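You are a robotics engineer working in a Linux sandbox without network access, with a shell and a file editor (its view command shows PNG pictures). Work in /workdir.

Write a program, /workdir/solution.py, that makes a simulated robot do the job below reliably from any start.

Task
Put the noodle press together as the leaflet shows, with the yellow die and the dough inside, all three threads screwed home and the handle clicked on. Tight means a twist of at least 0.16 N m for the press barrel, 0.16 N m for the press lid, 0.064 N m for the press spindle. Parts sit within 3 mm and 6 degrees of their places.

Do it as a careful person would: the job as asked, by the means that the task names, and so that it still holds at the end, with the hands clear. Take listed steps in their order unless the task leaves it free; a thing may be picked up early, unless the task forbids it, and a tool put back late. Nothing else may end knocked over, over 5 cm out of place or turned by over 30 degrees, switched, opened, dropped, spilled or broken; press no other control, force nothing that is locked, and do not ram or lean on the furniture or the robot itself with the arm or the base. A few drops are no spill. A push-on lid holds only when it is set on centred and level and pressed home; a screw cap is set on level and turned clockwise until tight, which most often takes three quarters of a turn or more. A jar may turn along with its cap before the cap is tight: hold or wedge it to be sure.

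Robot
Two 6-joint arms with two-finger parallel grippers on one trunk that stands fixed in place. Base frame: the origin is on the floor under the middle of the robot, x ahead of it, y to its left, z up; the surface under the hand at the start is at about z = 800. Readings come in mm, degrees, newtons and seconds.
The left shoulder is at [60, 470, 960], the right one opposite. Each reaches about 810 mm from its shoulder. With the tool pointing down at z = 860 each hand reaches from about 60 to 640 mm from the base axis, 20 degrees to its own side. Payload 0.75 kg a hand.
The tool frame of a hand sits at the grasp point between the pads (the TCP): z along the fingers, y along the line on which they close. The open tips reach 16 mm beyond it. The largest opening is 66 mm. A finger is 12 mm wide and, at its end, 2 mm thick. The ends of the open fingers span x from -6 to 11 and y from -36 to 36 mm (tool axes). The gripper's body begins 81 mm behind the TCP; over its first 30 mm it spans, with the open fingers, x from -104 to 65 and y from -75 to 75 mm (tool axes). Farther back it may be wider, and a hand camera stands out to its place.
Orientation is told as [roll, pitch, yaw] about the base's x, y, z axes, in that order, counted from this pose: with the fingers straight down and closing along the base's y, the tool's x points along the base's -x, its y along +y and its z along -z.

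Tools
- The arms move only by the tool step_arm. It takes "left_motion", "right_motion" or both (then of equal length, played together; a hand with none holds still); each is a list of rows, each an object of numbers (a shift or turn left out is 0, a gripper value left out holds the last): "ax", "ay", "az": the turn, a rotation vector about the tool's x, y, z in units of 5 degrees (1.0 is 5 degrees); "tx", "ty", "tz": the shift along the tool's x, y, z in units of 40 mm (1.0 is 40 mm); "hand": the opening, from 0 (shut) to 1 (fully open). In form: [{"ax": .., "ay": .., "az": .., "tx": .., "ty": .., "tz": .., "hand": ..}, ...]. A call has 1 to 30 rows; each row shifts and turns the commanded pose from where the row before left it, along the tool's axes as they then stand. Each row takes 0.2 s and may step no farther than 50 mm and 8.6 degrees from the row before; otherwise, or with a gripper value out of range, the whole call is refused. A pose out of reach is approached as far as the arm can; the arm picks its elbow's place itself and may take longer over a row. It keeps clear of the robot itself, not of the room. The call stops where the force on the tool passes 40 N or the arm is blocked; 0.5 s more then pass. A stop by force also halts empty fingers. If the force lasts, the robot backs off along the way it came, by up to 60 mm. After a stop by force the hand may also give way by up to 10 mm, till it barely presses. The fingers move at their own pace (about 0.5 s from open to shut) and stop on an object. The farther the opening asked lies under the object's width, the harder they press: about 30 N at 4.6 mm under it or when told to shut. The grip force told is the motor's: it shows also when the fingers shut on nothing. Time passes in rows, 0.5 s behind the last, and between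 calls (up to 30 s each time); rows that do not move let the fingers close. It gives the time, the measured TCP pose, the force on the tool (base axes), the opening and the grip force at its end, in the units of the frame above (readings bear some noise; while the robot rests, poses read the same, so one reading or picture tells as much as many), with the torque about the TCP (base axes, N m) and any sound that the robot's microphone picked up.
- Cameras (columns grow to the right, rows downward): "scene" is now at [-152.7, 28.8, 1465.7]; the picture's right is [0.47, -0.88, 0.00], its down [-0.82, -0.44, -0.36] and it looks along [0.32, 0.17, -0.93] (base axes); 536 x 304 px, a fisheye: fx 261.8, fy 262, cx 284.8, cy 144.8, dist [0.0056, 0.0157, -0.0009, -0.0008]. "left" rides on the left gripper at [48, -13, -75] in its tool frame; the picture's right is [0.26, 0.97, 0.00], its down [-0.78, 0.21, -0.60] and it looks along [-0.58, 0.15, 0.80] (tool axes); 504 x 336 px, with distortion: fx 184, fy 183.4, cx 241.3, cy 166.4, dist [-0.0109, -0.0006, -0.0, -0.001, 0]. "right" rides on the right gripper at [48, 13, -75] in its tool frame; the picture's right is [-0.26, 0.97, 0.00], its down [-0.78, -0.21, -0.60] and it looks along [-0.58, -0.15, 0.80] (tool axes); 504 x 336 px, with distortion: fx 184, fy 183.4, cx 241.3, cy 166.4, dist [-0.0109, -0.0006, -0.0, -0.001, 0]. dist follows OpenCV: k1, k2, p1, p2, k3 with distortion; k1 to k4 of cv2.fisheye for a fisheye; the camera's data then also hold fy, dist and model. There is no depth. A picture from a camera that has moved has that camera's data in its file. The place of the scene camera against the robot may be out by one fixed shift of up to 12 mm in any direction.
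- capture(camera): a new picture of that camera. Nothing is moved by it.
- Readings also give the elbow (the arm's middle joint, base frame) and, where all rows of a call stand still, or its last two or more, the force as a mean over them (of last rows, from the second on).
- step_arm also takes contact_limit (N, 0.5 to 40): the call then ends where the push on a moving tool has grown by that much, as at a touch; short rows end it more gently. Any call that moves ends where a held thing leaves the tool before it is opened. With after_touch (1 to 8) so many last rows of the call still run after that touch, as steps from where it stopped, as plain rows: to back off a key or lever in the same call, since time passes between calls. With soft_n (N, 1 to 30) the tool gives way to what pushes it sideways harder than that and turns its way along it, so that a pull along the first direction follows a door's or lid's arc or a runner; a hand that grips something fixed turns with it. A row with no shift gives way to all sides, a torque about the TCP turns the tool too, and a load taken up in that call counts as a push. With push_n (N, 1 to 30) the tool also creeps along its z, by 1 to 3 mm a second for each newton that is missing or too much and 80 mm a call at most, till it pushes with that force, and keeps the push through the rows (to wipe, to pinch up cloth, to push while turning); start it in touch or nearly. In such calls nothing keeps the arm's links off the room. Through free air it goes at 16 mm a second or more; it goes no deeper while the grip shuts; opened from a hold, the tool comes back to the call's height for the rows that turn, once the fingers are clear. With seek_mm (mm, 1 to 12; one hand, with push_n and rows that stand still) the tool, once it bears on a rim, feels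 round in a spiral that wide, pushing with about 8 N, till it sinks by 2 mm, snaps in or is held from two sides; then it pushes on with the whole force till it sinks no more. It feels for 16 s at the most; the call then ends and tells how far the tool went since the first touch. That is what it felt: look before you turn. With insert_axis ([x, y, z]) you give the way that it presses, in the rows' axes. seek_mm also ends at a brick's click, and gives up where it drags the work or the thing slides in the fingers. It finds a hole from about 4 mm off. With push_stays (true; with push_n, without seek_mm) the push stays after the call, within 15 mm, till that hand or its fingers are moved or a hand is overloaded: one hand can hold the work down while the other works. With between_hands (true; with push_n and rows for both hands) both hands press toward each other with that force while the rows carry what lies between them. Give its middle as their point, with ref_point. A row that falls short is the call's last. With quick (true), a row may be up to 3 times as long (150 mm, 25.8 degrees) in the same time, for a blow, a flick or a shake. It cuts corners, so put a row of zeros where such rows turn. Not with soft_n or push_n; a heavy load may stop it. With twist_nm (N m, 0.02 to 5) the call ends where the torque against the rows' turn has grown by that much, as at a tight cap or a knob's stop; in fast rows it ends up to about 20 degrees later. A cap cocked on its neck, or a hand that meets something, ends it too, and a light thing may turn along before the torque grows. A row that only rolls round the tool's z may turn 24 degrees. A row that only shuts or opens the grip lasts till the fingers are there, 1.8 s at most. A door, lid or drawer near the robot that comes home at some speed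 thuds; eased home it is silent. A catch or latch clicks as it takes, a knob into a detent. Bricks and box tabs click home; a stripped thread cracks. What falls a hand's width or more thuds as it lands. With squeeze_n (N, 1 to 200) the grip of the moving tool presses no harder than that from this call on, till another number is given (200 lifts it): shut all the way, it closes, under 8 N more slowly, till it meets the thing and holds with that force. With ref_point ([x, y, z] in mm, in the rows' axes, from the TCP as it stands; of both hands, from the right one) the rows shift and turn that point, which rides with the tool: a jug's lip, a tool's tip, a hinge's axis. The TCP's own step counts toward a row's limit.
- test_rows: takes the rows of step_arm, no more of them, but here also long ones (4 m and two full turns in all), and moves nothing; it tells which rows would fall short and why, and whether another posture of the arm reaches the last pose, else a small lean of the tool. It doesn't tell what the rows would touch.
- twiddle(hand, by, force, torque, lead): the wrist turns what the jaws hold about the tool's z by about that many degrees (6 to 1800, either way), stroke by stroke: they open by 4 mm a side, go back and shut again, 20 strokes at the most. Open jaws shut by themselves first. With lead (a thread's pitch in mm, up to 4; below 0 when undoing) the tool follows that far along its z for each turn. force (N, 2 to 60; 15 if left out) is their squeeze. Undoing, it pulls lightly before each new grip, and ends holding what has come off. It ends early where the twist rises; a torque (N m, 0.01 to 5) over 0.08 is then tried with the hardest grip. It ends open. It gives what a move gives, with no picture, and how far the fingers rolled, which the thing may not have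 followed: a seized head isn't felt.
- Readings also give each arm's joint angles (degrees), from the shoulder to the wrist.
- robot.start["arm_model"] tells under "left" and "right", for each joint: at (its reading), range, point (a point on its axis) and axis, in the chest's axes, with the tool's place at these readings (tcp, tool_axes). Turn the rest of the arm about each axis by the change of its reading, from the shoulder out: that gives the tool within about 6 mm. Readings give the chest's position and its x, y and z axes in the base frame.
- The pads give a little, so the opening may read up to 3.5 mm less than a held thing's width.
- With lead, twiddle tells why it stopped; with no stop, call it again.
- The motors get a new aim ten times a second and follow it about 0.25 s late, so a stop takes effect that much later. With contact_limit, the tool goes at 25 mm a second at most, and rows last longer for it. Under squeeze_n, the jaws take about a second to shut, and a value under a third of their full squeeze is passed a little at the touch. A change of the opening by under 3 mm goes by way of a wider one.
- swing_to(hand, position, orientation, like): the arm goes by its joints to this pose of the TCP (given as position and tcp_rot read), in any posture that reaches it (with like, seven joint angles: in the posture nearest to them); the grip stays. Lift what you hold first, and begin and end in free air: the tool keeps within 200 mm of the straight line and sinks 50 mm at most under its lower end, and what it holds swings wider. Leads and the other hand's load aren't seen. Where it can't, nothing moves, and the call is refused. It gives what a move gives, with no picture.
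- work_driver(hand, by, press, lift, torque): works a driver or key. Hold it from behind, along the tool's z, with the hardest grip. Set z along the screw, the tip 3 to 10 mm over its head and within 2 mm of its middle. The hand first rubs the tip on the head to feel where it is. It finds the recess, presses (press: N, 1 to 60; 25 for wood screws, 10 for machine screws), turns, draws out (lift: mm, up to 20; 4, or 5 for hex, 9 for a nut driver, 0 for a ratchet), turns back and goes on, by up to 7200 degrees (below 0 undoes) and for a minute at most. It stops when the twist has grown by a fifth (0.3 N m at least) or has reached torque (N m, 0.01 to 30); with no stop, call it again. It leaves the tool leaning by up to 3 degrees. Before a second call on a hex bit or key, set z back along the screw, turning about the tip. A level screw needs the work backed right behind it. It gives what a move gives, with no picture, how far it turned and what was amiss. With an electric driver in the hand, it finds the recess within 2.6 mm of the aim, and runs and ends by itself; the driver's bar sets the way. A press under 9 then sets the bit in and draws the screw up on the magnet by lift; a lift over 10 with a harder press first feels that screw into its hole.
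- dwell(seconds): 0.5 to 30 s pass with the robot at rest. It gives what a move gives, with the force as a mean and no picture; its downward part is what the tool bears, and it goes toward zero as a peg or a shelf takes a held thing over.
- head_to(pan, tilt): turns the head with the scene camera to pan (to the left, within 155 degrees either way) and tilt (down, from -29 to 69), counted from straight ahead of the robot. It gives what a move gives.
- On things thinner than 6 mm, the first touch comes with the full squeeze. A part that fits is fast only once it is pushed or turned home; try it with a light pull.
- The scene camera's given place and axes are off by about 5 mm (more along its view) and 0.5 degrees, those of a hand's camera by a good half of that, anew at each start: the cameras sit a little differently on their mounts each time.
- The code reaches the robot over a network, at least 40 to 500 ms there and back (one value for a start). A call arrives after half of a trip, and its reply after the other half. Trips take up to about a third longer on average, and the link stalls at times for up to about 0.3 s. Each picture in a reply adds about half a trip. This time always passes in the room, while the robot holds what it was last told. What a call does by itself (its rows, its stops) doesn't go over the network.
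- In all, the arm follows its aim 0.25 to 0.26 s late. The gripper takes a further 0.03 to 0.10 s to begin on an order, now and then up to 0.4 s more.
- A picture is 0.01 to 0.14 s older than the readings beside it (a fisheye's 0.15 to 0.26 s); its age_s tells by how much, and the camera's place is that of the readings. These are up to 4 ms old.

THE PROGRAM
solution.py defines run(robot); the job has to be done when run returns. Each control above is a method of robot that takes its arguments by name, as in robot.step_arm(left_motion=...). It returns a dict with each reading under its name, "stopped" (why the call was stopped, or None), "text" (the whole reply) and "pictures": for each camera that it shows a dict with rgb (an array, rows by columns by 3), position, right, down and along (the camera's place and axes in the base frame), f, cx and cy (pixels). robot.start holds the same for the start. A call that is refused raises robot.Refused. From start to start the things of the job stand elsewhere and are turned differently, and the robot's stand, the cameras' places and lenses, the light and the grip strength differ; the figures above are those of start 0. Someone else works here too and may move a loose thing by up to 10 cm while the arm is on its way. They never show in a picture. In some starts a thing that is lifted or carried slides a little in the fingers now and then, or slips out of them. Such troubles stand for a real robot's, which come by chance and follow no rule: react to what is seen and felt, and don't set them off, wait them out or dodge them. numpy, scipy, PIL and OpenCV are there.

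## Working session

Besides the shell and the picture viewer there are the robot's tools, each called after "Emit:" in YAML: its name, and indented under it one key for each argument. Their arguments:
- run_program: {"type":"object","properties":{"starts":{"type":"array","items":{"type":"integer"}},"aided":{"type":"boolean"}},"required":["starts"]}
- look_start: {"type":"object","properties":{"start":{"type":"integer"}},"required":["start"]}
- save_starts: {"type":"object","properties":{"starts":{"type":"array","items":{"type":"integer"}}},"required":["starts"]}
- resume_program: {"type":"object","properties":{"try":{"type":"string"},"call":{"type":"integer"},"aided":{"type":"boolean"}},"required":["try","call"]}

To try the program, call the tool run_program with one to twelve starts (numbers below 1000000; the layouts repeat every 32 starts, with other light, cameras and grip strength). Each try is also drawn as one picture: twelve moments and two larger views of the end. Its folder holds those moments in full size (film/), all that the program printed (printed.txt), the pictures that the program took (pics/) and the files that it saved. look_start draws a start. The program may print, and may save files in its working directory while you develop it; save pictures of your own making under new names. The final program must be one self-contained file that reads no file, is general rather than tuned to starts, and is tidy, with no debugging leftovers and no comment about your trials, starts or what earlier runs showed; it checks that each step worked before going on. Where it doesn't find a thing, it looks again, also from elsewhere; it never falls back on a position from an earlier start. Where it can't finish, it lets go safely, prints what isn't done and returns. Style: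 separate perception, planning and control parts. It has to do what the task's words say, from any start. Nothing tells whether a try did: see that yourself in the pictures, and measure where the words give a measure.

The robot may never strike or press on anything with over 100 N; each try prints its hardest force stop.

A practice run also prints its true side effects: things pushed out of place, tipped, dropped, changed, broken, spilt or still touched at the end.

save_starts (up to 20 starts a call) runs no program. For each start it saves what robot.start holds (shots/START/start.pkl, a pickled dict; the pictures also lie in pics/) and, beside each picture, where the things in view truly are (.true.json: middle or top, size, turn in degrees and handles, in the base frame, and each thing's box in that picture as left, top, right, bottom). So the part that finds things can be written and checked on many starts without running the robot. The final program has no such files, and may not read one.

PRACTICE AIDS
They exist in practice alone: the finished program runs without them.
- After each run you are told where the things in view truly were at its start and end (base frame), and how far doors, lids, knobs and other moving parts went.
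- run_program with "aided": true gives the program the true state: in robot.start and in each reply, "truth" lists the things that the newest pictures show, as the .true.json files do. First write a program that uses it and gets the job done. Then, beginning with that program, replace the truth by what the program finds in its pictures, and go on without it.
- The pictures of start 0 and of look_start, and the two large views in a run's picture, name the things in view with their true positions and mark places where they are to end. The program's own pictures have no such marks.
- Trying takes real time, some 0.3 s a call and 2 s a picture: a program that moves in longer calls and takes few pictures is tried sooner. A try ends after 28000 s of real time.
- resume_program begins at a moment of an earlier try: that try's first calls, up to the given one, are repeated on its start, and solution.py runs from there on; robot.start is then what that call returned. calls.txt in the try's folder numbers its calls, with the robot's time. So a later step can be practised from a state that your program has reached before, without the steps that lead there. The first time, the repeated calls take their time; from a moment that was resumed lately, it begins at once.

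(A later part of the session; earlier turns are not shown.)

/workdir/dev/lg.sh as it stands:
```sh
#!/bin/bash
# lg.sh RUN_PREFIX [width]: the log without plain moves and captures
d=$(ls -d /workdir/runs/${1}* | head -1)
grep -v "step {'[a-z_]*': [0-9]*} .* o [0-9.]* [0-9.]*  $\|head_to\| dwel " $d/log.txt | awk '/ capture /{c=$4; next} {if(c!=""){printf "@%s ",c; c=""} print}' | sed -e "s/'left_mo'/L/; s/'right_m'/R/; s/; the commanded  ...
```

```bash
cd /workdir && cat > dev/l <<'E'
#!/bin/bash
# l RUN [width]: log without approach legs, routes and press positions
/workdir/dev/lg.sh $1 400 | grep -v 'contact: 6} .* o [0-9.]* [0-9.]* $\|^.\{0,5\}route [0-9]' | sed 's/ at\[.*//' | cut -c1-${2:-190}
E
chmod +x dev/l; dev/l 024_start13 | sed -n '/carry_out spindle/,$p'
```

```text
> carry_out spindle t=555.6 cpu=94
dragging now 1.50 stay 
@76 examine spindle r60 s0.55 [237.5 76.9 844.9] t2 T[239 74 846] t0 y-150 z0 cpu1
direct 0.00 left w26 lean0 tool-tilt0 hd106 cpu1.1
@77 refine pick n1 s0.53 sh1.00 d[2.9 0.9 0.2 -0.2 -0.5 0] 
refine pick n3 s0.56 sh1.00 d[0.9 0.6 0.1 0.5 -0.7 -0] 
approach True [1.2 -0.6 0.9 0 0.1 -0.1] 
@78 refit_held spindle s0.53 sh0.90 d[2 -0.2 -0.9 -0.4 -0.9 0] [240.3 74.9 892.3] t1 T[240 74 895] t0 y-150 z49 
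> set_on spindle t=580.2 cpu=99
@79 refit_held spindle s0.63 sh0.90 d[-1.6 0.1 0.2 0 1 0] [339.7 198.3 1054] t1 T[339 193 1057] t0 y-129 z211 
find_press s0.76 sh0.79 d[0.6 0.1 -0.7 0 -0.1 0.3]
sight rel[-0.9 1.2 208.7] t0.9 
@80 refit_held spindle s0.63 sh0.90 d[-0.5 -0.1 0 -0.1 0.4 -0] [338.3 196.6 1041.1] t1 T[338 192 1044] t0 y-129 z198 
find_press s0.76 sh0.76 d[0 -0.4 -0.5 -0.2 -0.2 0.1]
sight rel[-2 -0.1 195.6] t1 
lowest_level 187 
 #254 587.8 step {L: 5 contact: 4} [337.3 188.4 1064.9] [-3.4 -2.1 -47.2] F [0.3 -1.5 -0.7] T [-0.24 -0.08 0] o 24.4 24.8 STOP5: touch
 #255 589 step {L: 2 contact: 4} [337.1 188.6 1064.9] [-3.4 -2.3 -46.8] F [2.1 0.2 -1.5] T [0.09 0.03 0.02] o 24.4 24.6 STOP2: touch
lower (to 181) rel[0.6 1.1 184] 
@81 refit_held spindle s0.67 sh0.85 d[-0.2 -0.2 -0.2 -0.3 0.5 0] [341.1 197.2 1029.3] t0 T[341 193 1033] t0 y-128 z187 
find_press s0.76 sh0.76 d[-0.2 0.1 -0.7 -0.1 -0.1 -0]
sight rel[1.2 -0.6 183.9] t0.4 
 #261 593.8 step {L: 4 contact: 4} [335.3 188.6 1069.1] [-3.2 -2.5 -47.2] F [-3.1 2.3 -2.2] T [-0.05 -0.11 0.05] o 24.4 24.4 STOP3: touch
 #262 595.1 step {L: 3 contact: 4} [335.4 188 1067.4] [-3.2 -3 -47.2] F [1 -0.8 0.6] T [0.05 0.11 -0.05] o 24.4 25.4 STOP3: touch
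 #263 596 step {L: 2 contact: 4} [334.3 189.1 1067.3] [-3.2 -3.1 -47.2] F [-3.3 2.7 -2.4] T [-0.08 -0.08 -0.01] o 24.4 25.3 STOP2: touch
lower (to 181) rel[-0.4 -0.5 186.4] 
@82 refit_held spindle s0.58 sh0.86 d[2.8 -0.1 0 -0.1 -2.4 -0] [339.4 197.1 1031.5] t3 T[339 192 1035] t3 y-129 z188 
find_press s0.77 sh0.77 d[0.2 0.8 -1 -0.1 -0.1 -0]
sight rel[0.7 -3.4 186.6] t2.8 
 #269 600.9 step {L: 4 contact: 4} [336.5 189 1068.6] [-3 0.1 -47.3] F [-1.3 0.7 -2.1] T [-0.05 -0.13 0.02] o 24.4 24.4 STOP3: touch
 #270 602 step {L: 3 contact: 4} [336.9 188.9 1064.9] [-2.9 0 -47.3] F [2.2 -1.4 -3.8] T [-0.16 0 -0.01] o 24.4 24.5 STOP3: touch
 #271 603 step {L: 2 contact: 4} [336.8 189.2 1064.9] [-2.9 -0.6 -47.4] F [0.8 0.9 -4.1] T [-0.06 -0.13 -0.02] o 24.4 25 STOP2: touch
lower (to 181) rel[0.9 0.9 184.6] 
@83 refit_held spindle s0.65 sh0.87 d[-0.4 -0.5 0.1 -0.4 0.3 -0] [340.9 198.3 1029.5] t0 T[341 193 1033] t0 y-128 z187 
find_press s0.76 sh0.76 d[0.1 0.3 -0.8 -0.3 -0.2 0.1]
sight rel[1.1 -1.2 184.2] t0.4 
> release 
@84 find_press s0.79 sh0.71 d[0 -0.3 0 0 -0.1 0]
find_on_press spindle s0.70 sh0.95 [0.4 0.3 183.6] t0.7 T[341 193 1033] t0 y-128 z187 
> screw spindle t=606.2 cpu=101
turning 0.00 left w26 lean0 tool-tilt0 hd0 
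@85 find_press s0.81 sh0.74 d[0 -0.2 -0.6 0.6 0 -0.1]
approach True [0.2 -0.2 0.9 0.1 0 -0.1] 
 #284 647.8 twid {hand: left by: 450 force: 25 torque: 0.1 lead: 4} [335.5 188.5 1053] [-0.1 -3.8 -138.6] F [2 -1.2 0.6] T [-0.02 0.02 -0.02] o 58.6 0 {fingers rolled: 450 strokes: 4}
@86 find_press s0.73 sh0.77 d[-0.1 0.3 0.6 -0.2 -0.2 -0.4]
find_on_press spindle s0.67 sh0.93 [-0.3 -0.6 178.6] t0.7 T[341 193 1027] t0 y143 z181 
 #287 707.2 twid {hand: left by: 450 force: 25 torque: 0.1 lead: 4} [336.7 188.9 1037] [-3.4 -2.9 -47.2] F [0.7 -1.8 0.6] T [0 -0.06 -0.01] o 66.1 0 {fingers rolled: 450 strokes: 5}
@87 find_press s0.76 sh0.78 d[0.1 -0.2 -0.9 -0.1 0 0.2]
find_on_press spindle s0.73 sh0.88 [-0.3 0.3 173.4] t1.2 T[341 193 1020] t0 y54 z174 
 #290 742.7 twid {hand: left by: 450 force: 25 torque: 0.1 lead: 4} [335.1 189.2 1037.2] [0.4 -3.6 -139.1] F [0 -0.2 -1.3] T [-0.06 -0.09 0.03] o 58.6 0.1 {fingers rolled: 450 strokes: 4}
@88 find_press s0.74 sh0.74 d[0 -0.1 0.3 -0.1 -0.3 -0.2]
find_on_press spindle s0.64 sh0.84 [-0.2 -0.8 166.8] t0.1 T[341 193 1014] t0 y-36 z168 
 #293 786.8 twid {hand: left by: 450 force: 25 torque: 0.1 lead: 4} [338.4 187.2 1039.5] [-3.2 -2.8 -45.5] F [0.7 -0.3 -0.7] T [0.05 -0.04 -0.01] o 65.8 0 TWIST {fingers rolled: 88 strokes: 
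@89 find_press s0.78 sh0.71 d[0 0.2 -0.4 -0.2 -0.1 0.3]
find_on_press spindle s0.61 sh0.84 [0.6 -0.2 164.2] t0.8 T[341 193 1013] t0 y-127 z167 
> carry_out handle t=789.4 cpu=103
@91 examine handle r60 s0.71 [279.5 -180.4 824.7] t2 T[273 -184 826] t0 y52 z10 cpu1.1
direct inf none 
relay 1.28 right w24 lean30 tool-tilt30 hd-126 cpu1.2
@92 refine pick n1 s0.86 sh1.00 d[-0.3 -1.7 0.2 -2.9 1.5 -1] 
refine pick n3 s0.80 sh1.00 d[0.2 0.1 0.2 0.3 -0.7 0.2] 
approach True [0.1 0.3 -0.6 0.1 -0.1 0.2] 
@93 refit_held handle s0.76 sh0.97 d[0.3 -0.5 0.6 -0.9 0.2 0.1] [279.5 -180.3 874.8] t1 T[272 -184 875] t0 y52 z59 
> put_down 
@94 refit_held handle s0.65 sh0.93 d[-0.1 0.7 -0.6 1.3 0.2 3.7] [349.4 79.8 844.6] t2 T[348 76 845] t1 y-146 z27 
 #316 830 step {R: 11 contact: 4} [353 56.6 825.5] [-3.3 25.7 -162.8] F [0.6 -1.3 0.7] T [0.16 -0.04 0.02] o 22.6 25.2 STOP7: touch
 #317 831.2 step {R: 7 contact: 4} [352.9 55.5 825.4] [-3 25.8 -162.7] F [-1.2 -3.2 -0.2] T [0.11 -0.05 0.03] o 22.6 24.9 STOP2: touch
lower (to -18) rel[-0.4 1.1 0.1] 
> release 
@96 examine handle r60 s0.55 [345.2 78.5 815.1] t2 T[347 75 816] t0 y-150 z0 cpu1.2
direct 0.35 left w24 lean15 tool-tilt15 hd30 
@97 refine pick n1 s0.71 sh1.00 d[1.1 -0.8 0.4 -0.2 -0.6 -0.9] 
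refine pick n3 s0.67 sh1.00 d[-0.2 -0.1 0.1 -0.2 0.4 0.2] 
approach True [-0.1 -0.1 -1.2 0.2 -0.1 -0] 
@98 refit_held handle s0.68 sh0.94 d[0.2 -0.5 0.6 -1.1 0.4 0] [346.3 79.7 862.2] t1 T[347 76 862] t0 y-150 z46 
> set_on handle t=866.9 cpu=113
@99 refit_held handle s0.62 sh0.93 d[0.5 0.4 -0.2 1.3 -0.7 -0.4] [337.3 199.8 1094.9] t1 T[338 193 1096] t0 y-173 z280 
find_large stand s0.49 [340.4 197.4 799.9] y7 cpu0.7
find_press s0.66 sh0.41 d[1.1 -1.5 -2.2 -0.8 0.2 0.7]
sight rel[-3.4 0.7 281.1] t1.4 cpu1.2
@100 refit_held handle s0.61 sh0.92 d[-0.2 0.1 0.5 0.3 0.3 -0.1] [340 201 1081.7] t1 T[341 195 1083] t1 y-172 z266 
find_press s0.70 sh0.39 d[-1.2 -0.4 2 -0.5 0.1 0.5]
sight rel[1.2 1.7 263.7] t0.7 
lowest_level 250 
 #342 877.2 step {L: 7 contact: 4} [331 191.3 1088.3] [-6.1 -12.3 14.4] F [0.2 0.3 1.4] T [-0.13 -0.06 -0.03] o 22.9 25 STOP6: touch
 #343 878.3 step {L: 4 contact: 4} [330.9 191.5 1088.3] [-6.3 -12.4 14.5] F [-0.7 -0.7 1.7] T [-0.11 -0.08 -0.03] o 22.9 24.9 STOP1: touch
lower (to 244) rel[-0.8 0.9 255.7] 
@101 refit_held handle s0.58 sh0.92 d[-0.4 -0.1 0.5 0.2 0.6 0.2] [337.2 200.2 1073.9] t1 T[339 194 1075] t2 y-172 z258 
find_press s0.70 sh0.38 d[-0.5 -0.2 0.1 -0.6 0.3 0.4]
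sight rel[-2.4 0.6 257.9] t0.2 
 #347 881.3 step {L: 7 contact: 4} [333.1 190.9 1092.4] [-5.9 -12.4 14.3] F [-2 1.2 -2.3] T [-0.07 -0.1 -0.01] o 22.9 25.3 STOP3: touch
 #348 882.5 step {L: 7 contact: 4} [333 190.5 1088.1] [-6 -12.2 14.7] F [-0.3 0 -1.2] T [-0.04 -0.07 -0.01] o 22.9 25.5 STOP3: touch
 #349 883.6 step {L: 5 contact: 4} [332.1 191.4 1087.2] [-6.1 -12.3 14.7] F [-0.8 2.2 -2.9] T [-0.05 -0.12 -0.06] o 22.9 25.2 STOP2: touch
lower (to 244) rel[-1 0.3 257] 
@102 refit_held handle s0.59 sh0.92 d[-0.1 0 0.2 0.1 0.1 0] [338.5 200 1073.2] t0 T[340 194 1074] t2 y-172 z257 
find_press s0.70 sh0.39 d[0.7 -0.5 -1.5 -0.6 0.1 0.3]
sight rel[-1.8 0.4 258.7] t0.3 
 #354 888.7 step {L: 7 contact: 4} [333.1 190.7 1074.2] [-5.9 -12.5 14.2] F [-0.9 -1.3 -2.9] T [0.1 -0.03 -0.01] o 23.2 24.9 STOP7: touch{heard: snap}
 #355 889.9 step {L: 1 contact: 4} [333.2 190.6 1074.2] [-5.9 -12.4 14.3] F [-0.1 0.3 -3.1] T [-0.12 -0.15 -0.03] o 23.2 25 STOP1: touch
lower (to 244) rel[-0.7 -0.5 245.8] 
@103 refit_held handle s0.57 sh0.87 d[0.2 -0.1 -0.2 -0.2 -0.3 0.1] [339.6 199.4 1059.9] t0 T[341 193 1061] t0 y-172 z245 
find_large stand s0.55 [339.4 198.4 800.7] y7 cpu0.6
find_press s0.69 sh0.38 d[-0.1 0.2 0 -0.5 0.1 -0]
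sight rel[-0.1 -0.6 243.9] t0.2 cpu1.1
> release 
@104 find_large stand s0.35 [338.6 198.7 803.6] y7 cpu0.7
find_press s0.67 sh0.42 d[-1 -0.3 3.9 -0.2 0.2 0]
find_on_press handle s0.74 sh0.95 [1.6 0.1 239] t1.2 T[341 193 1061] t0 y-172 z245 
@105 find_press s0.74 sh0.40 d[0.5 1.6 -2.8 1 0 -1]
find_on_press handle s0.66 sh0.94 [1.4 0.3 243.9] t1.8 T[341 193 1061] t0 y-172 z245 
> click handle t=896.9 cpu=119
@106 find_press s0.76 sh0.42 d[-0.4 -0.6 -1.2 1.1 -0.3 -0.4]
 #366 903.9 step {L: 4 contact: 4} [335.5 184.3 1095] [-3 -1.5 -39.1] F [0.3 0.4 1.9] T [-0.08 -0.03 0.01] o 0 19.9 STOP4: touch
 #367 906 step {L: 8 push_n: 10 insert_: [0 -0.02 1]} [335.1 184.5 1095] [-3.1 -2.7 -39] F [2.4 -1.9 12.2] T [0.08 0.08 0.05] o 0 19.3 
 #368 908.2 step {L: 8 push_n: 18 insert_: [0.02 -0.02 1]} [335 185 1095.1] [-3.2 -4.1 -38.9] F [2 -2.2 21.7] T [0.22 0.16 -0.02] o 0 19.1 
 #369 910.4 step {L: 8 push_n: 28 insert_: [0.05 -0.02 1]} [335 185 1095.2] [-3.3 -5.3 -38.9] F [1.5 -1 31.8] T [0.29 0.22 0.01] o 0 19 
@107 find_press s0.74 sh0.49 d[0.3 0.8 -0.5 0 0.1 -0.2]
find_on_press handle s0.73 sh0.89 [0.5 -0.1 242.8] t1.4 T[341 193 1061] t0 y-172 z245 
PRINT 916.3 The press is put together.
END t 916.3 cpu 119.597432428
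```

View /workdir/runs/024_start13/film.png

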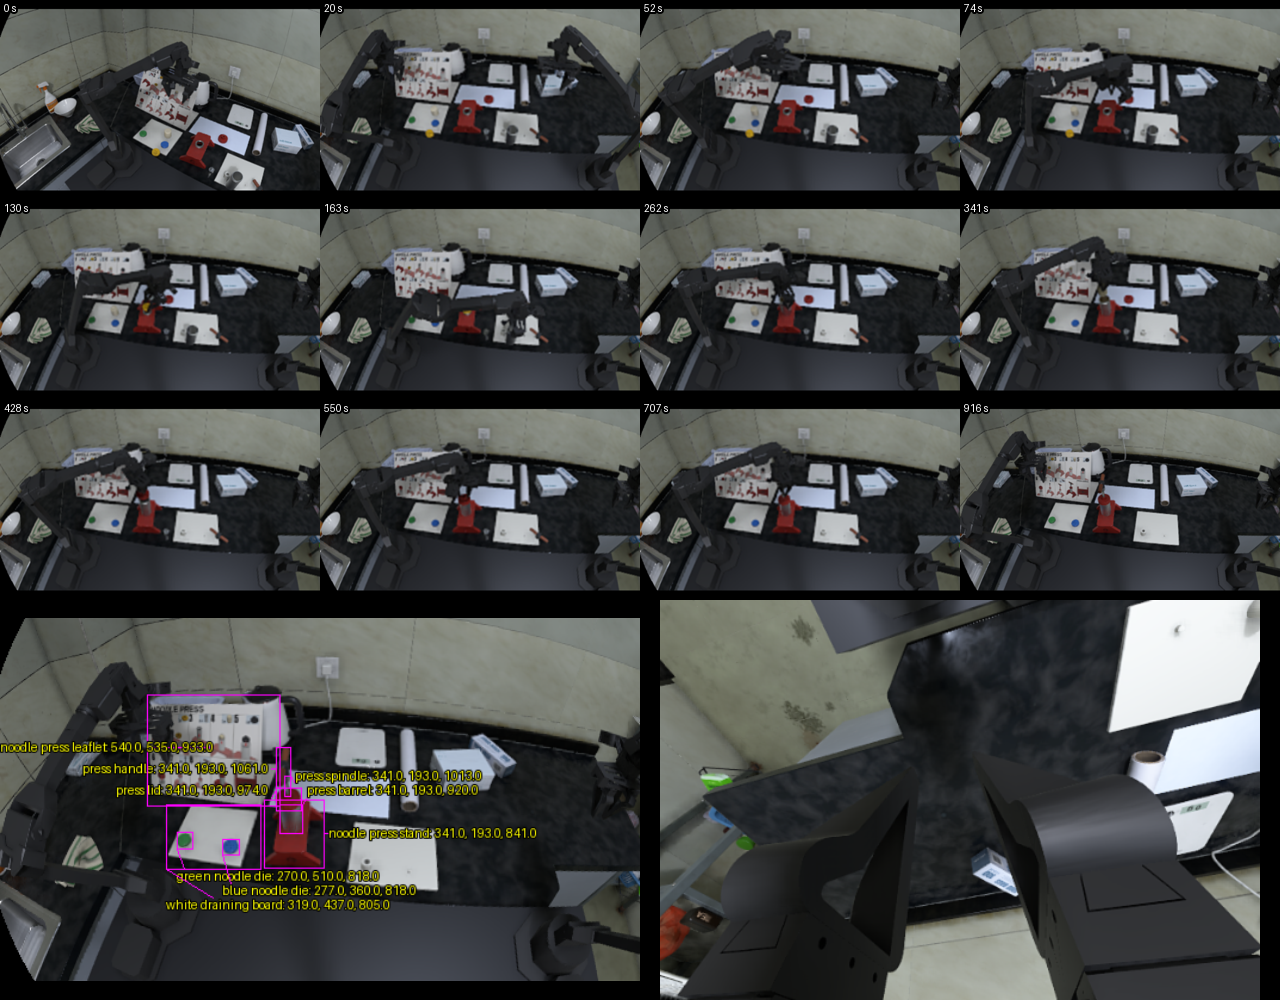

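```bash
cd /workdir && dev/l 024_start12 230 | sed -n '/carry_out barrel/,$p' | head -75
```

```text
> carry_out barrel t=147.5 cpu=73
@30 examine barrel r60 s0.85 [497.4 -358.2 850.9] t1 T[499 -358 850] t0 y160 z0 cpu1.2
direct 1.48 right w51.2 lean50 tool-tilt50 hd115 cpu1.3
@31 refine pick n1 s0.65 sh1.00 d[-1.9 1.8 -2.5 0.1 5.1 0.1] 
refine pick n3 s0.71 sh1.00 d[0.3 -0.3 0.1 -0.4 -0.8 1.1] 
approach True [-1.1 -0.2 0.6 0.3 -0.1 -0.4] 
@32 refit_held barrel s0.66 sh0.90 d[-5.7 0.3 0.9 0 1.1 -0.2] [495.5 -359 899.4] t1 T[498 -359 899] t0 y158 z49 
> set_on barrel t=180.3 cpu=78
 #90 182.9 step {R: 21} [521.7 -306 1046.3] [7.2 -39.3 100.4] F [0.2 -1.4 -0.9] T [0.05 -0.06 -0.07] o 0 18.1 STOP8: the held thing left the tool
PRINT 182.9 barrel: the arm was stopped on its way
> recover 
> carry_out barrel t=186.2 cpu=78
@34 examine barrel r60 s0.13 [467.7 -262.1 810.7] t92 T[386 -404 826] t90 y110 z-10 cpu1.2
@43 find barrel s0.63 [382.8 -403.6 832] t90 T[386 -404 826] t90 y110 z-10 cpu3.2
@45 examine barrel r60 s0.74 [385.9 -398.8 828.6] t91 T[386 -404 826] t90 y110 z-10 cpu1.3
direct 2.47 right w51.2 lean45 tool-tilt46 hd15 
@46 refine pick n1 s0.78 sh1.00 d[2.2 -1.8 -3.6 0.3 -0.6 -0] 
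refine pick n3 s0.68 sh1.00 d[-0.4 -0.1 0.1 -0.1 0.3 0] 
approach True [0.2 0.2 0 -0.2 0 0.1] 
@47 refit_held barrel s0.76 sh1.00 d[-2.1 -1.1 1.1 -1.1 1.4 0] [384.6 -399.5 879.6] t90 T[384 -401 875] t91 y110 z38 
> set_on barrel t=247.8 cpu=89
 #134 250.3 step {R: 30} [371.6 -408.7 978.3] [-12.8 -46.8 30.3] F [1.3 0.1 2.2] T [-0.01 0.06 0.01] o 0 21.3 STOP8: the held thing left the tool
PRINT 250.3 barrel: the arm was stopped on its way
> recover 
> carry_out barrel t=253.7 cpu=90
@49 examine barrel r60 s0.37 [388 -482.7 826.6] t94 T[387 -482 826] t90 y119 z-3 cpu1.3
@58 find barrel s0.55 [383.4 -481.2 831.8] t90 T[387 -482 826] t90 y119 z-3 cpu7.5
@60 examine barrel r60 s0.77 [387.4 -477.9 828.9] t91 T[387 -482 826] t90 y119 z-3 cpu1.3
direct 2.43 right w51.2 lean75 tool-tilt16 hd19 
@61 refine pick n1 s0.77 sh0.90 d[-1.1 3.9 2.4 0.2 0 0] 
refine pick n3 s0.77 sh1.00 d[0.1 -0.1 0 -0.1 -0.1 0.2] 
approach True [0.2 -0.2 0.2 -0.2 -0.2 -0.6] 
@62 refit_held barrel s0.72 sh0.85 d[-0.5 0.2 -2.3 0.1 0.4 0] [387.3 -481.1 879] t91 T[387 -481 875] t90 y120 z45 
> set_on barrel t=331.3 cpu=106
 #181 339.7 step {R: 9} [519.2 -44.5 990.4] [49.3 -46.8 -15] F [-4.3 -2.2 -1] T [-0.01 0.02 0.01] o 51.1 33 {right hand out of reach approached as far as the arm can: "row 3 (row 3: the arm cant take that pose from this posture; s
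PRINT 339.7 barrel: the arm was stopped on its way
> recover 
> carry_out barrel t=342.1 cpu=106
> set_on barrel t=342.1 cpu=106
@63 refit_held barrel s0.74 sh0.85 d[0 -0.1 0.1 -0.1 0.2 -0] [461.3 97.8 969.2] t1 T[467 94 970] t1 y-127 z119 
find_large stand s0.00 [0 0 0] y0 
find_press s0.00 sh0.00 d[0 0 0 0 0 0]
PRINT 345.1 barrel: the press is not where it was
> recover 
> carry_out barrel t=347.6 cpu=106
> set_on barrel t=347.6 cpu=106
@64 refit_held barrel s0.74 sh0.85 d[0 0 0 0 0 -0] [461.1 96.4 969.4] t1 T[466 93 970] t1 y-127 z119 
find_large stand s0.00 [0 0 0] y0 
find_press s0.00 sh0.00 d[0 0 0 0 0 0]
PRINT 349.1 barrel: the press is not where it was
> recover 
> carry_out barrel t=351.6 cpu=107
> set_on barrel t=351.6 cpu=107
@65 refit_held barrel s0.75 sh0.85 d[0 0 0 -0.1 -0.1 -0] [460.5 98.7 968.1] t1 T[466 95 969] t1 y-127 z118 
find_large stand s0.00 [0 0 0] y0 
find_press s0.00 sh0.00 d[0 0 0 0 0 0]
PRINT 352.9 barrel: the press is not where it was
> recover 
> put_down 
@66 refit_held barrel s0.74 sh0.83 d[-0.2 0.2 -0.5 0 -0.2 0] [360.8 128.9 891.3] t14 T[368 126 892] t14 y-159 z37 
 #199 365 step {R: 9 contact: 4} [348.5 136.4 879.4] [0.9 -62.5 17.3] F [-0.3 -1.1 2.3] T [0.14 -0.13 0.03] o 51.1 33.1 STOP8: touch
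 #200 366.3 step {R: 6 contact: 4} [348.4 136.5 879.4] [1.4 -62.4 16.8] F [0.3 1.1 -1.6] T [0.03 0.04 -0.04] o 51.1 32.9 STOP2: touch
lower (to -18) rel[1.2 1.6 -0.7] 
> release 
PRINT 375.4 Not done: barrel dough piston lid spindle handle
END t 375.4 cpu 108.129968621
```

```bash
cd /workdir && dev/l 024_start14 200 | sed -n '/carry_out spindle/,$p' | head -50; echo; dev/l 024_start14 200 | grep -B8 -A3 "met something"
```

```text
> carry_out spindle t=775.2 cpu=67
dragging now 1.68 stay 
@76 examine spindle r60 s0.71 [498.5 -127.9 853.6] t0 T[497 -129 856] t0 y47 z10 cpu0.9
direct 0.95 left w26 lean50 tool-tilt50 hd-50 cpu0.6
@77 refine pick n1 s0.63 sh1.00 d[0.7 -0.4 2.8 -0.3 0.4 0] 
refine pick n3 s0.69 sh1.00 d[0 0.1 0 0.1 -0.2 0] 
approach True [-0.6 0.1 0.5 0 -0.2 0] 
@78 refit_held spindle s0.67 sh0.87 d[1.2 0.5 0.3 0.1 -0.3 -0.1] [496.7 -127.9 897.9] t1 T[494 -129 897] t1 y46 z51 
> set_on spindle t=810 cpu=70
@79 refit_held spindle s0.61 sh0.85 d[0.1 0.1 -0.4 -0.1 1.2 -0] [401.7 114.9 1062.4] t0 T[401 116 1063] t1 y46 z216 
find_large stand s0.00 [0 0 0] y0 
find_press s0.00 sh0.00 d[0 0 0 0 0 0]
PRINT 814.3 spindle: the press is not where it was
> recover 
> carry_out spindle t=817.5 cpu=71
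> set_on spindle t=817.5 cpu=71
@80 refit_held spindle s0.60 sh0.87 d[0.2 0 -0.2 0 0.3 0] [405.8 106.5 1052.6] t1 T[404 108 1053] t0 y46 z207 
find_large stand s0.00 [0 0 0] y0 
find_press s0.00 sh0.00 d[0 0 0 0 0 0]
PRINT 818.9 spindle: the press is not where it was
> recover 
> carry_out spindle t=822.1 cpu=71
> set_on spindle t=822.1 cpu=71
@81 refit_held spindle s0.60 sh0.88 d[0 0.1 0 0.1 -0.1 -0] [405.3 111.4 1054.3] t0 T[404 112 1055] t1 y46 z208 
find_large stand s0.00 [0 0 0] y0 
find_press s0.00 sh0.00 d[0 0 0 0 0 0]
PRINT 823.4 spindle: the press is not where it was
> recover 
> carry_out spindle t=826.5 cpu=72
> set_on spindle t=826.5 cpu=72
@82 refit_held spindle s0.61 sh0.87 d[0 0 0 0 0 -0] [408.5 107.6 1054.6] t0 T[407 109 1055] t1 y46 z209 
find_large stand s0.00 [0 0 0] y0 
find_press s0.00 sh0.00 d[0 0 0 0 0 0]
PRINT 827.7 spindle: the press is not where it was
> recover 
> carry_out spindle t=830.7 cpu=72
> set_on spindle t=830.7 cpu=72
@83 refit_held spindle s0.60 sh0.87 d[0 0 -0.2 0 0.4 0] [405.9 109.3 1056.4] t1 T[404 110 1057] t1 y46 z211 
find_large stand s0.00 [0 0 0] y0 
find_press s0.00 sh0.00 d[0 0 0 0 0 0]
PRINT 831.9 spindle: the press is not where it was
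> recover 
> carry_out spindle t=834.8 cpu=72
> set_on spindle t=834.8 cpu=72
@84 refit_held spindle s0.61 sh0.87 d[0.2 0.1 0 0 0 0] [404.5 113 1056.2] t0 T[403 114 1057] t1 y46 z211 
find_large stand s0.00 [0 0 0] y0 
find_press s0.00 sh0.00 d[0 0 0 0 0 0]
PRINT 836.1 spindle: the press is not where it was
> recover 
> put_down 

find dough s0.91 [513.6 492.1 822.7] t2 T[518 487 825] t0 y-19 z0 cpu2.6
find piston s0.76 [623.6 160.9 813.2] t1 T[624 157 812] t0 y-129 z0 cpu2.6
find spindle s0.71 [499.2 -126.8 852.6] t0 T[496 -129 856] t0 y47 z10 cpu2.5
find holder s0.64 [449.4 -96.5 827.4] t2 
> carry_out die t=84 cpu=29
dragging now 9.35 by [-77.5 47.5 0] 1.80 left w43.4 lean15 tool-tilt15 hd-36 
@21 find_press s0.92 sh0.76 d[0 0 0.4 0.2 0 0.1]
approach False [-3.4 1.2 -2.1 0 -0.4 -0] 
PRINT 111.2 die: the fingers met something on the way to it
> recover 
> carry_out die t=114.8 cpu=30
dragging now 9.35 by [-77.5 47.5 0] 1.80 left w43.4 lean15 tool-tilt15 hd-36 
```

```bash
cd /workdir/dev && export OMP_NUM_THREADS=1 && python3 sh.py 024_start14 79 71 && cp m.png m1.png && python3 sh.py 024_start12 63 32 && python3 -c "
import cv2,numpy as np
cv2.imwrite('m.png',np.vstack([cv2.imread('m1.png'),cv2.imread('m.png')]))"
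```

```text
(no output)
```

View /workdir/dev/m.png

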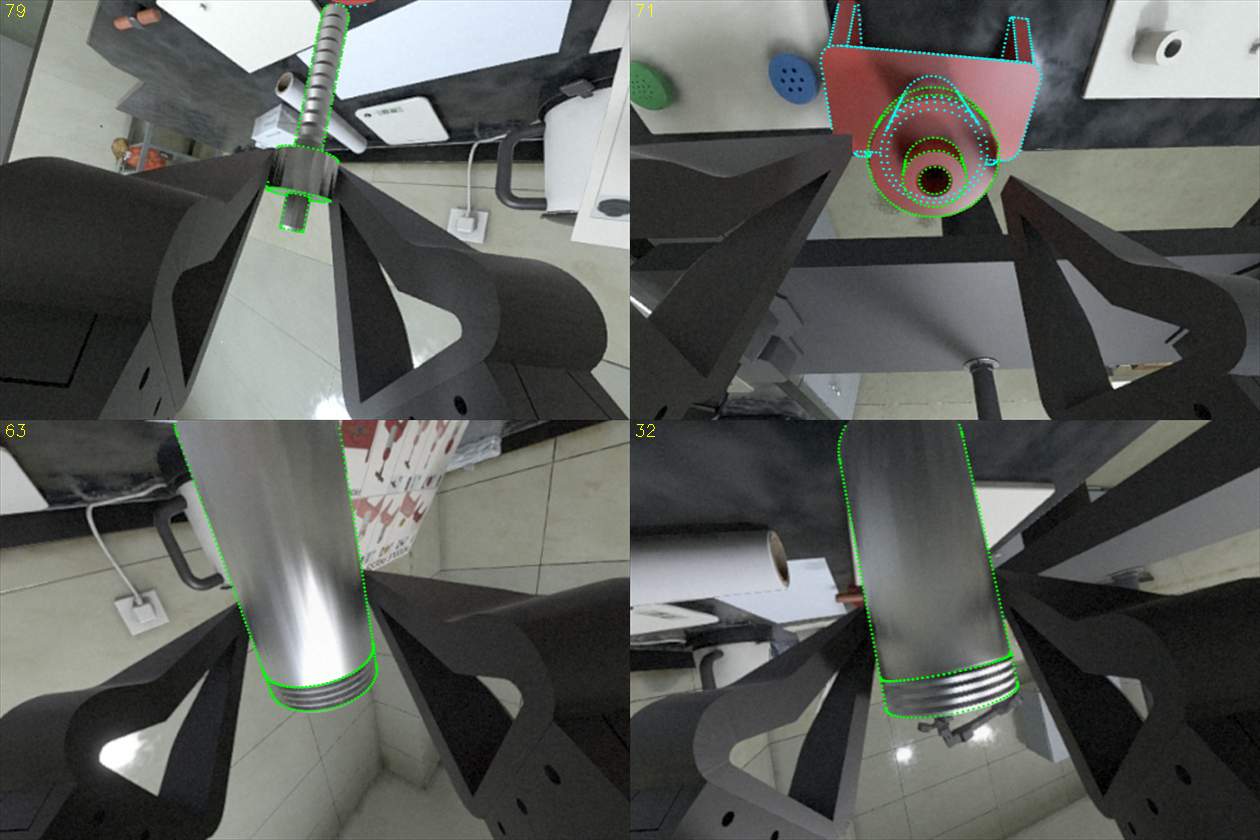

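```bash
cd /workdir && dev/l 024_start6 260 | grep -B14 -A12 "arm was stopped" | grep -v "^refine\|^find_large"; echo ------; dev/l 024_start17 200 | sed -n '/carry_out lid/,/carry_out spindle/p' | grep -v "^refine\|^find_large\|find_press" | cut -c1-175
```

```text
find_on_press lid s0.80 sh1.00 [-0.1 0.9 158.1] t1.1 T[407 185 976] t0 y135 z160 
 #211 642.2 twid {hand: left by: 450 force: 25 torque: 0.22 lead: 3} [404.6 181.7 994.7] [-0.6 -0.7 -36.1] F [0 -0.1 -1.5] T [-0.04 -0.07 0] o 37.4 0.1 TWIST {fingers rolled: 221 strokes: 4}
@68 find_press s0.83 sh0.46 d[-0.4 -0.1 -0.1 0.5 0.1 -0.1]
find_on_press lid s0.77 sh0.98 [0 0.9 156.4] t0.8 T[407 185 974] t0 y-104 z158 
> carry_out spindle t=645.3 cpu=68
dragging now 1.50 stay 
@70 examine spindle r60 s0.73 [611.6 -37.2 842.3] t1 T[609 -41 846] t0 y-93 z0 cpu0.9
direct 1.91 left w26 lean50 tool-tilt50 hd-31 
@71 refine pick n1 s0.65 sh1.00 d[-1 -1 5.5 -0.2 0.9 -0] 
approach True [0.4 0.4 0.1 0.2 0.1 0.2] 
@72 refit_held spindle s0.59 sh0.88 d[0 0.2 0.5 -0.6 0.8 -0] [612 -37.8 894.8] t1 T[609 -41 893] t0 y-92 z46 
> set_on spindle t=676.8 cpu=71
 #231 679 step {L: 13} [589.2 -26.1 881.8] [1.6 -44.9 -34] F [-6.4 6.5 -1.9] T [-0.08 -0.1 -0.05] o 25 32.6 STOP4: the force on the tool passed its limit at 40 N (the readings are from after the stop)
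PRINT 679 spindle: the arm was stopped on its way
> recover 
> carry_out spindle t=681.7 cpu=71
> set_on spindle t=681.7 cpu=71
@73 refit_held spindle s0.64 sh0.91 d[11.3 -0.6 3.9 -0.4 -10.8 -0.2] [403.9 190.9 1054] t11 T[404 189 1055] t11 y-94 z206 
find_press s0.88 sh0.05 d[-1.9 -1.7 -3.4 -3 4 0]
sight rel[-3.6 0.8 212.6] t15.7 cpu0.7
@74 refit_held spindle s0.66 sh0.90 d[0.2 0 -0.1 -0.1 0.4 -0] [403.4 187.6 1054.1] t1 T[403 186 1055] t0 y-108 z209 
find_press s0.87 sh0.09 d[1.6 0.4 -2.7 -0.6 -0.7 -0]
sight rel[-0.7 -2.5 210.9] t1.3 
@75 refit_held spindle s0.67 sh0.90 d[0 0.1 0 0.1 0.1 -0] [404.9 187.1 1040.7] t1 T[404 186 1042] t1 y-108 z195 
find_press s0.83 sh0.13 d[2.1 0 -3 -1.1 -0.1 0]
sight rel[0 -2.4 197.6] t0.4 
------
> carry_out lid t=480.6 cpu=66
@60 examine lid r60 s0.77 [368.7 -128.8 824.5] t2 T[361 -132 825] t0 y-65 z10 cpu1
direct 0.49 left w26 lean30 tool-tilt30 hd-65 cpu1.5
@61 refine pick n1 s0.85 sh0.97 d[1.5 -0.4 -2.2 -0.1 1.8 0] 
approach True [-1.8 -0.6 -0.6 0 -0.4 0] 
@62 refit_held lid s0.71 sh0.84 d[-0.6 0.7 1.7 0.4 0.9 -0.1] [371.6 -123.8 864.8] t2 T[364 -127 867] t1 y-65 z51 
> set_on lid t=519.4 cpu=71
@63 refit_held lid s0.77 sh0.84 d[0.1 -0.3 -0.5 -0.4 0.2 0] [286.1 55.9 1007.8] t1 T[282 54 1010] t2 y-57 z193 
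sight rel[-0.5 -1.4 190.8] t0.7 
@64 refit_held lid s0.76 sh0.84 d[0.1 0 -0.1 -0.1 0.1 -0] [285.9 57.6 995.7] t1 T[281 56 998] t1 y-57 z181 
sight rel[-1.2 1.4 180.6] t0.7 
lowest_level 167 
 #204 527.7 step {L: 6 contact: 4} [277.8 50.5 1008.8] [1.1 -33.6 -57] F [1.5 -2 -3.3] T [-0.26 -0.21 -0.03] o 25 27.8 STOP5: touch
 #205 529 step {L: 3 contact: 4} [277.9 50.4 1008.7] [1.1 -33.6 -57] F [0.3 0.1 -1] T [-0.13 -0.04 -0.02] o 25 28.2 STOP2: touch
lower (to 161) rel[-1.2 -0.4 167.9] 
@65 refit_held lid s0.76 sh0.84 d[0.3 0 0.1 -0.2 -0.5 -0] [286.3 57.1 983.1] t0 T[282 55 985] t2 y-57 z168 
sight rel[-0.7 1 168.3] t0.5 
> release 
find_on_press lid s0.84 sh1.00 [0.6 -0.5 165.3] t2.1 T[283 54 983] t0 y-55 z167 
> screw lid t=531.8 cpu=73
turning 0.00 left w26 lean0 tool-tilt0 hd0 
approach True [-0.3 1 0.5 -0.1 -0.2 0] 
 #218 593.4 twid {hand: left by: 450 force: 25 torque: 0.22 lead: 3} [282.6 48.2 1003] [-1.4 1.9 153.7] F [0.1 1.2 0] T [-0.07 -0.01 0] o 59.7 0 {fingers rolled: 450 strokes: 
find_on_press lid s0.74 sh1.00 [-0.9 0.1 160.7] t1.8 T[283 54 979] t0 y-142 z163 
 #221 666.6 twid {hand: left by: 450 force: 25 torque: 0.22 lead: 3} [283.4 47.8 991.3] [-0.3 1.9 145.6] F [-1.2 2.4 -1.3] T [-0.12 0 0.02] o 65.9 0.1 {fingers rolled: 370 str
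find_on_press lid s0.72 sh1.00 [-1.6 0.9 158.2] t1.6 T[283 54 976] t0 y-88 z161 
 #224 702.7 twid {hand: left by: 450 force: 25 torque: 0.22 lead: 3} [283.2 44.5 995] [1.7 0.4 -83.5] F [-0.4 -0.9 2.7] T [0.04 0.06 0.01] o 25 24.4 the grip shut on nothing {
find_on_press lid s0.80 sh0.99 [0.7 -2.2 156.1] t1.8 T[283 54 977] t0 y-80 z161 
PRINT 705.3 lid: it is not yet tight
> recover 
> carry_out lid t=709 cpu=74
> screw lid t=709 cpu=74
turning 0.00 left w26 lean0 tool-tilt0 hd0 
approach True [0.6 -0.3 -0.4 -0.1 0.1 0.1] 
 #239 751.2 twid {hand: left by: 450 force: 25 torque: 0.22 lead: 3} [284 47.6 993.7] [-1.5 2.5 143.4] F [0.2 1.1 -0.7] T [-0.11 0.01 -0.01] o 36.7 0.1 TWIST {fingers rolled: 
find_on_press lid s0.79 sh0.99 [-2 0.6 155.4] t1 T[283 54 974] t0 y-59 z158 
> carry_out spindle t=753.8 cpu=75
```

```bash
cd /workdir && grep "  #22[6-9] \|  #23[0-4] " runs/024_start6/log.txt | cut -c1-220; grep -A1 "#221 \|#224 " runs/024_start17/texts.txt | cut -c1-900;  grep "  #21[5-9] \|  #22[0-6] " runs/024_start17/log.txt | cut -c1-330
```

```text
  #226 672.6 step {'left_mo': 2, 'contact': 6} [600.8, -37.3, 882.9] [-0.2, -51.3, -32.2] F [-6.3, 6.1, 0.4] T [-0.06, -0.07, -0.04] o 44.5 0.1  
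  #227 673.7 step {'left_mo': 1, 'contact': 6} [603.0, -39.6, 881.7] [-0.5, -51.0, -32.5] F [-6.6, 6.2, 0.2] T [-0.01, -0.09, -0.05] o 44.5 0.0  
  #228 674.9 step {'left_mo': 1} [603.2, -39.8, 881.9] [-0.5, -51.0, -32.4] F [-6.3, 5.9, 0.3] T [-0.1, -0.06, -0.04] o 25.0 33.2  
  #229 676.8 step {'left_mo': 5} [603.7, -39.5, 927.4] [-0.3, -50.8, -32.5] F [-5.3, 6.1, -0.7] T [0.01, -0.03, -0.01] o 25.0 33.3  
  #230 capture left 72
  #231 679.0 step {'left_mo': 13} [589.2, -26.1, 881.8] [1.6, -44.9, -34.0] F [-6.4, 6.5, -1.9] T [-0.08, -0.1, -0.05] o 25.0 32.6 stopped in row 4 (left hand): the force on the tool passed its limit at 40 N (the reading
  #232 680.3 dwel {'seconds': 0.5} [589.4, -26.3, 882.0] [1.5, -45.0, -34.0] F [-6.4, 5.4, -0.1] T [-0.04, -0.09, -0.03] o 25.0 33.7  
  #233 681.7 step {'left_mo': 3} [590.4, -26.6, 912.2] [1.5, -44.9, -33.7] F [-3.2, 4.3, -2.3] T [-0.08, -0.07, -0.01] o 25.0 33.0  
  #234 685.4 step {'left_mo': 13} [392.7, 192.0, 1086.9] [0.5, -52.2, -33.1] F [2.0, -2.7, 0.1] T [0.04, 0.12, 0.03] o 25.0 32.8  
#221 t: 666.6
left_position: [283.4, 47.8, 991.3]
--
#224 t: 702.7
left_position: [283.2, 44.5, 995.0]
  #215 540.2 step {'left_mo': 3, 'contact': 6} [283.3, 49.1, 1008.1] [2.1, -1.9, -55.8] F [-0.4, -1.5, 1.7] T [0.07, 0.14, -0.01] o 44.1 0.0  
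  #216 541.1 step {'left_mo': 2, 'contact': 6} [283.1, 49.1, 1003.3] [2.1, -1.9, -56.1] F [0.9, -1.4, 1.4] T [0.11, 0.01, 0.0] o 44.1 0.0  
  #217 542.1 step {'left_mo': 1} [282.6, 48.9, 1003.4] [2.0, -1.9, -56.1] F [0.0, -1.1, 7.8] T [0.15, 0.02, 0.0] o 25.0 28.3  
  #218 593.4 twid {'hand': 'left', 'by': 450, 'force': 25, 'torque': 0.22, 'lead': 3} [282.6, 48.2, 1003.0] [-1.4, 1.9, 153.7] F [0.1, 1.2, 0.0] T [-0.07, -0.01, 0.0] o 59.7 0.0  {'fingers rolled': 450.0, 'strokes': 6}
  #219 capture left 68
  #220 594.7 step {'left_mo': 1} [281.6, 48.4, 997.5] [-0.8, 1.7, 153.6] F [2.9, -6.0, 1.9] T [0.14, 0.0, 0.02] o 59.7 0.0  
  #221 666.6 twid {'hand': 'left', 'by': 450, 'force': 25, 'torque': 0.22, 'lead': 3} [283.4, 47.8, 991.3] [-0.3, 1.9, 145.6] F [-1.2, 2.4, -1.3] T [-0.12, 0.0, 0.02] o 65.9 0.1  {'fingers rolled': 370.0, 'strokes': 6}
  #222 capture left 69
  #223 668.3 step {'left_mo': 2} [285.0, 47.7, 993.8] [-1.1, 1.4, 145.7] F [-3.4, 5.4, -2.1] T [-0.13, -0.01, -0.02] o 65.9 0.1  
  #224 702.7 twid {'hand': 'left', 'by': 450, 'force': 25, 'torque': 0.22, 'lead': 3} [283.2, 44.5, 995.0] [1.7, 0.4, -83.5] F [-0.4, -0.9, 2.7] T [0.04, 0.06, 0.01] o 25.0 24.4 the grip shut on nothing {'fingers rolled': 0.0, 'strokes': 0}
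  #225 703.7 step {'left_mo': 1} [281.0, 43.6, 995.3] [1.7, 0.4, -83.8] F [-0.5, -1.5, 1.6] T [0.08, 0.03, 0.01] o 44.1 0.0  
  #226 705.3 step {'left_mo': 5} [282.0, 44.6, 1036.6] [1.7, 0.6, -83.3] F [-2.9, 6.1, -2.4] T [-0.13, 0.02, -0.01] o 44.1 0.1  
```

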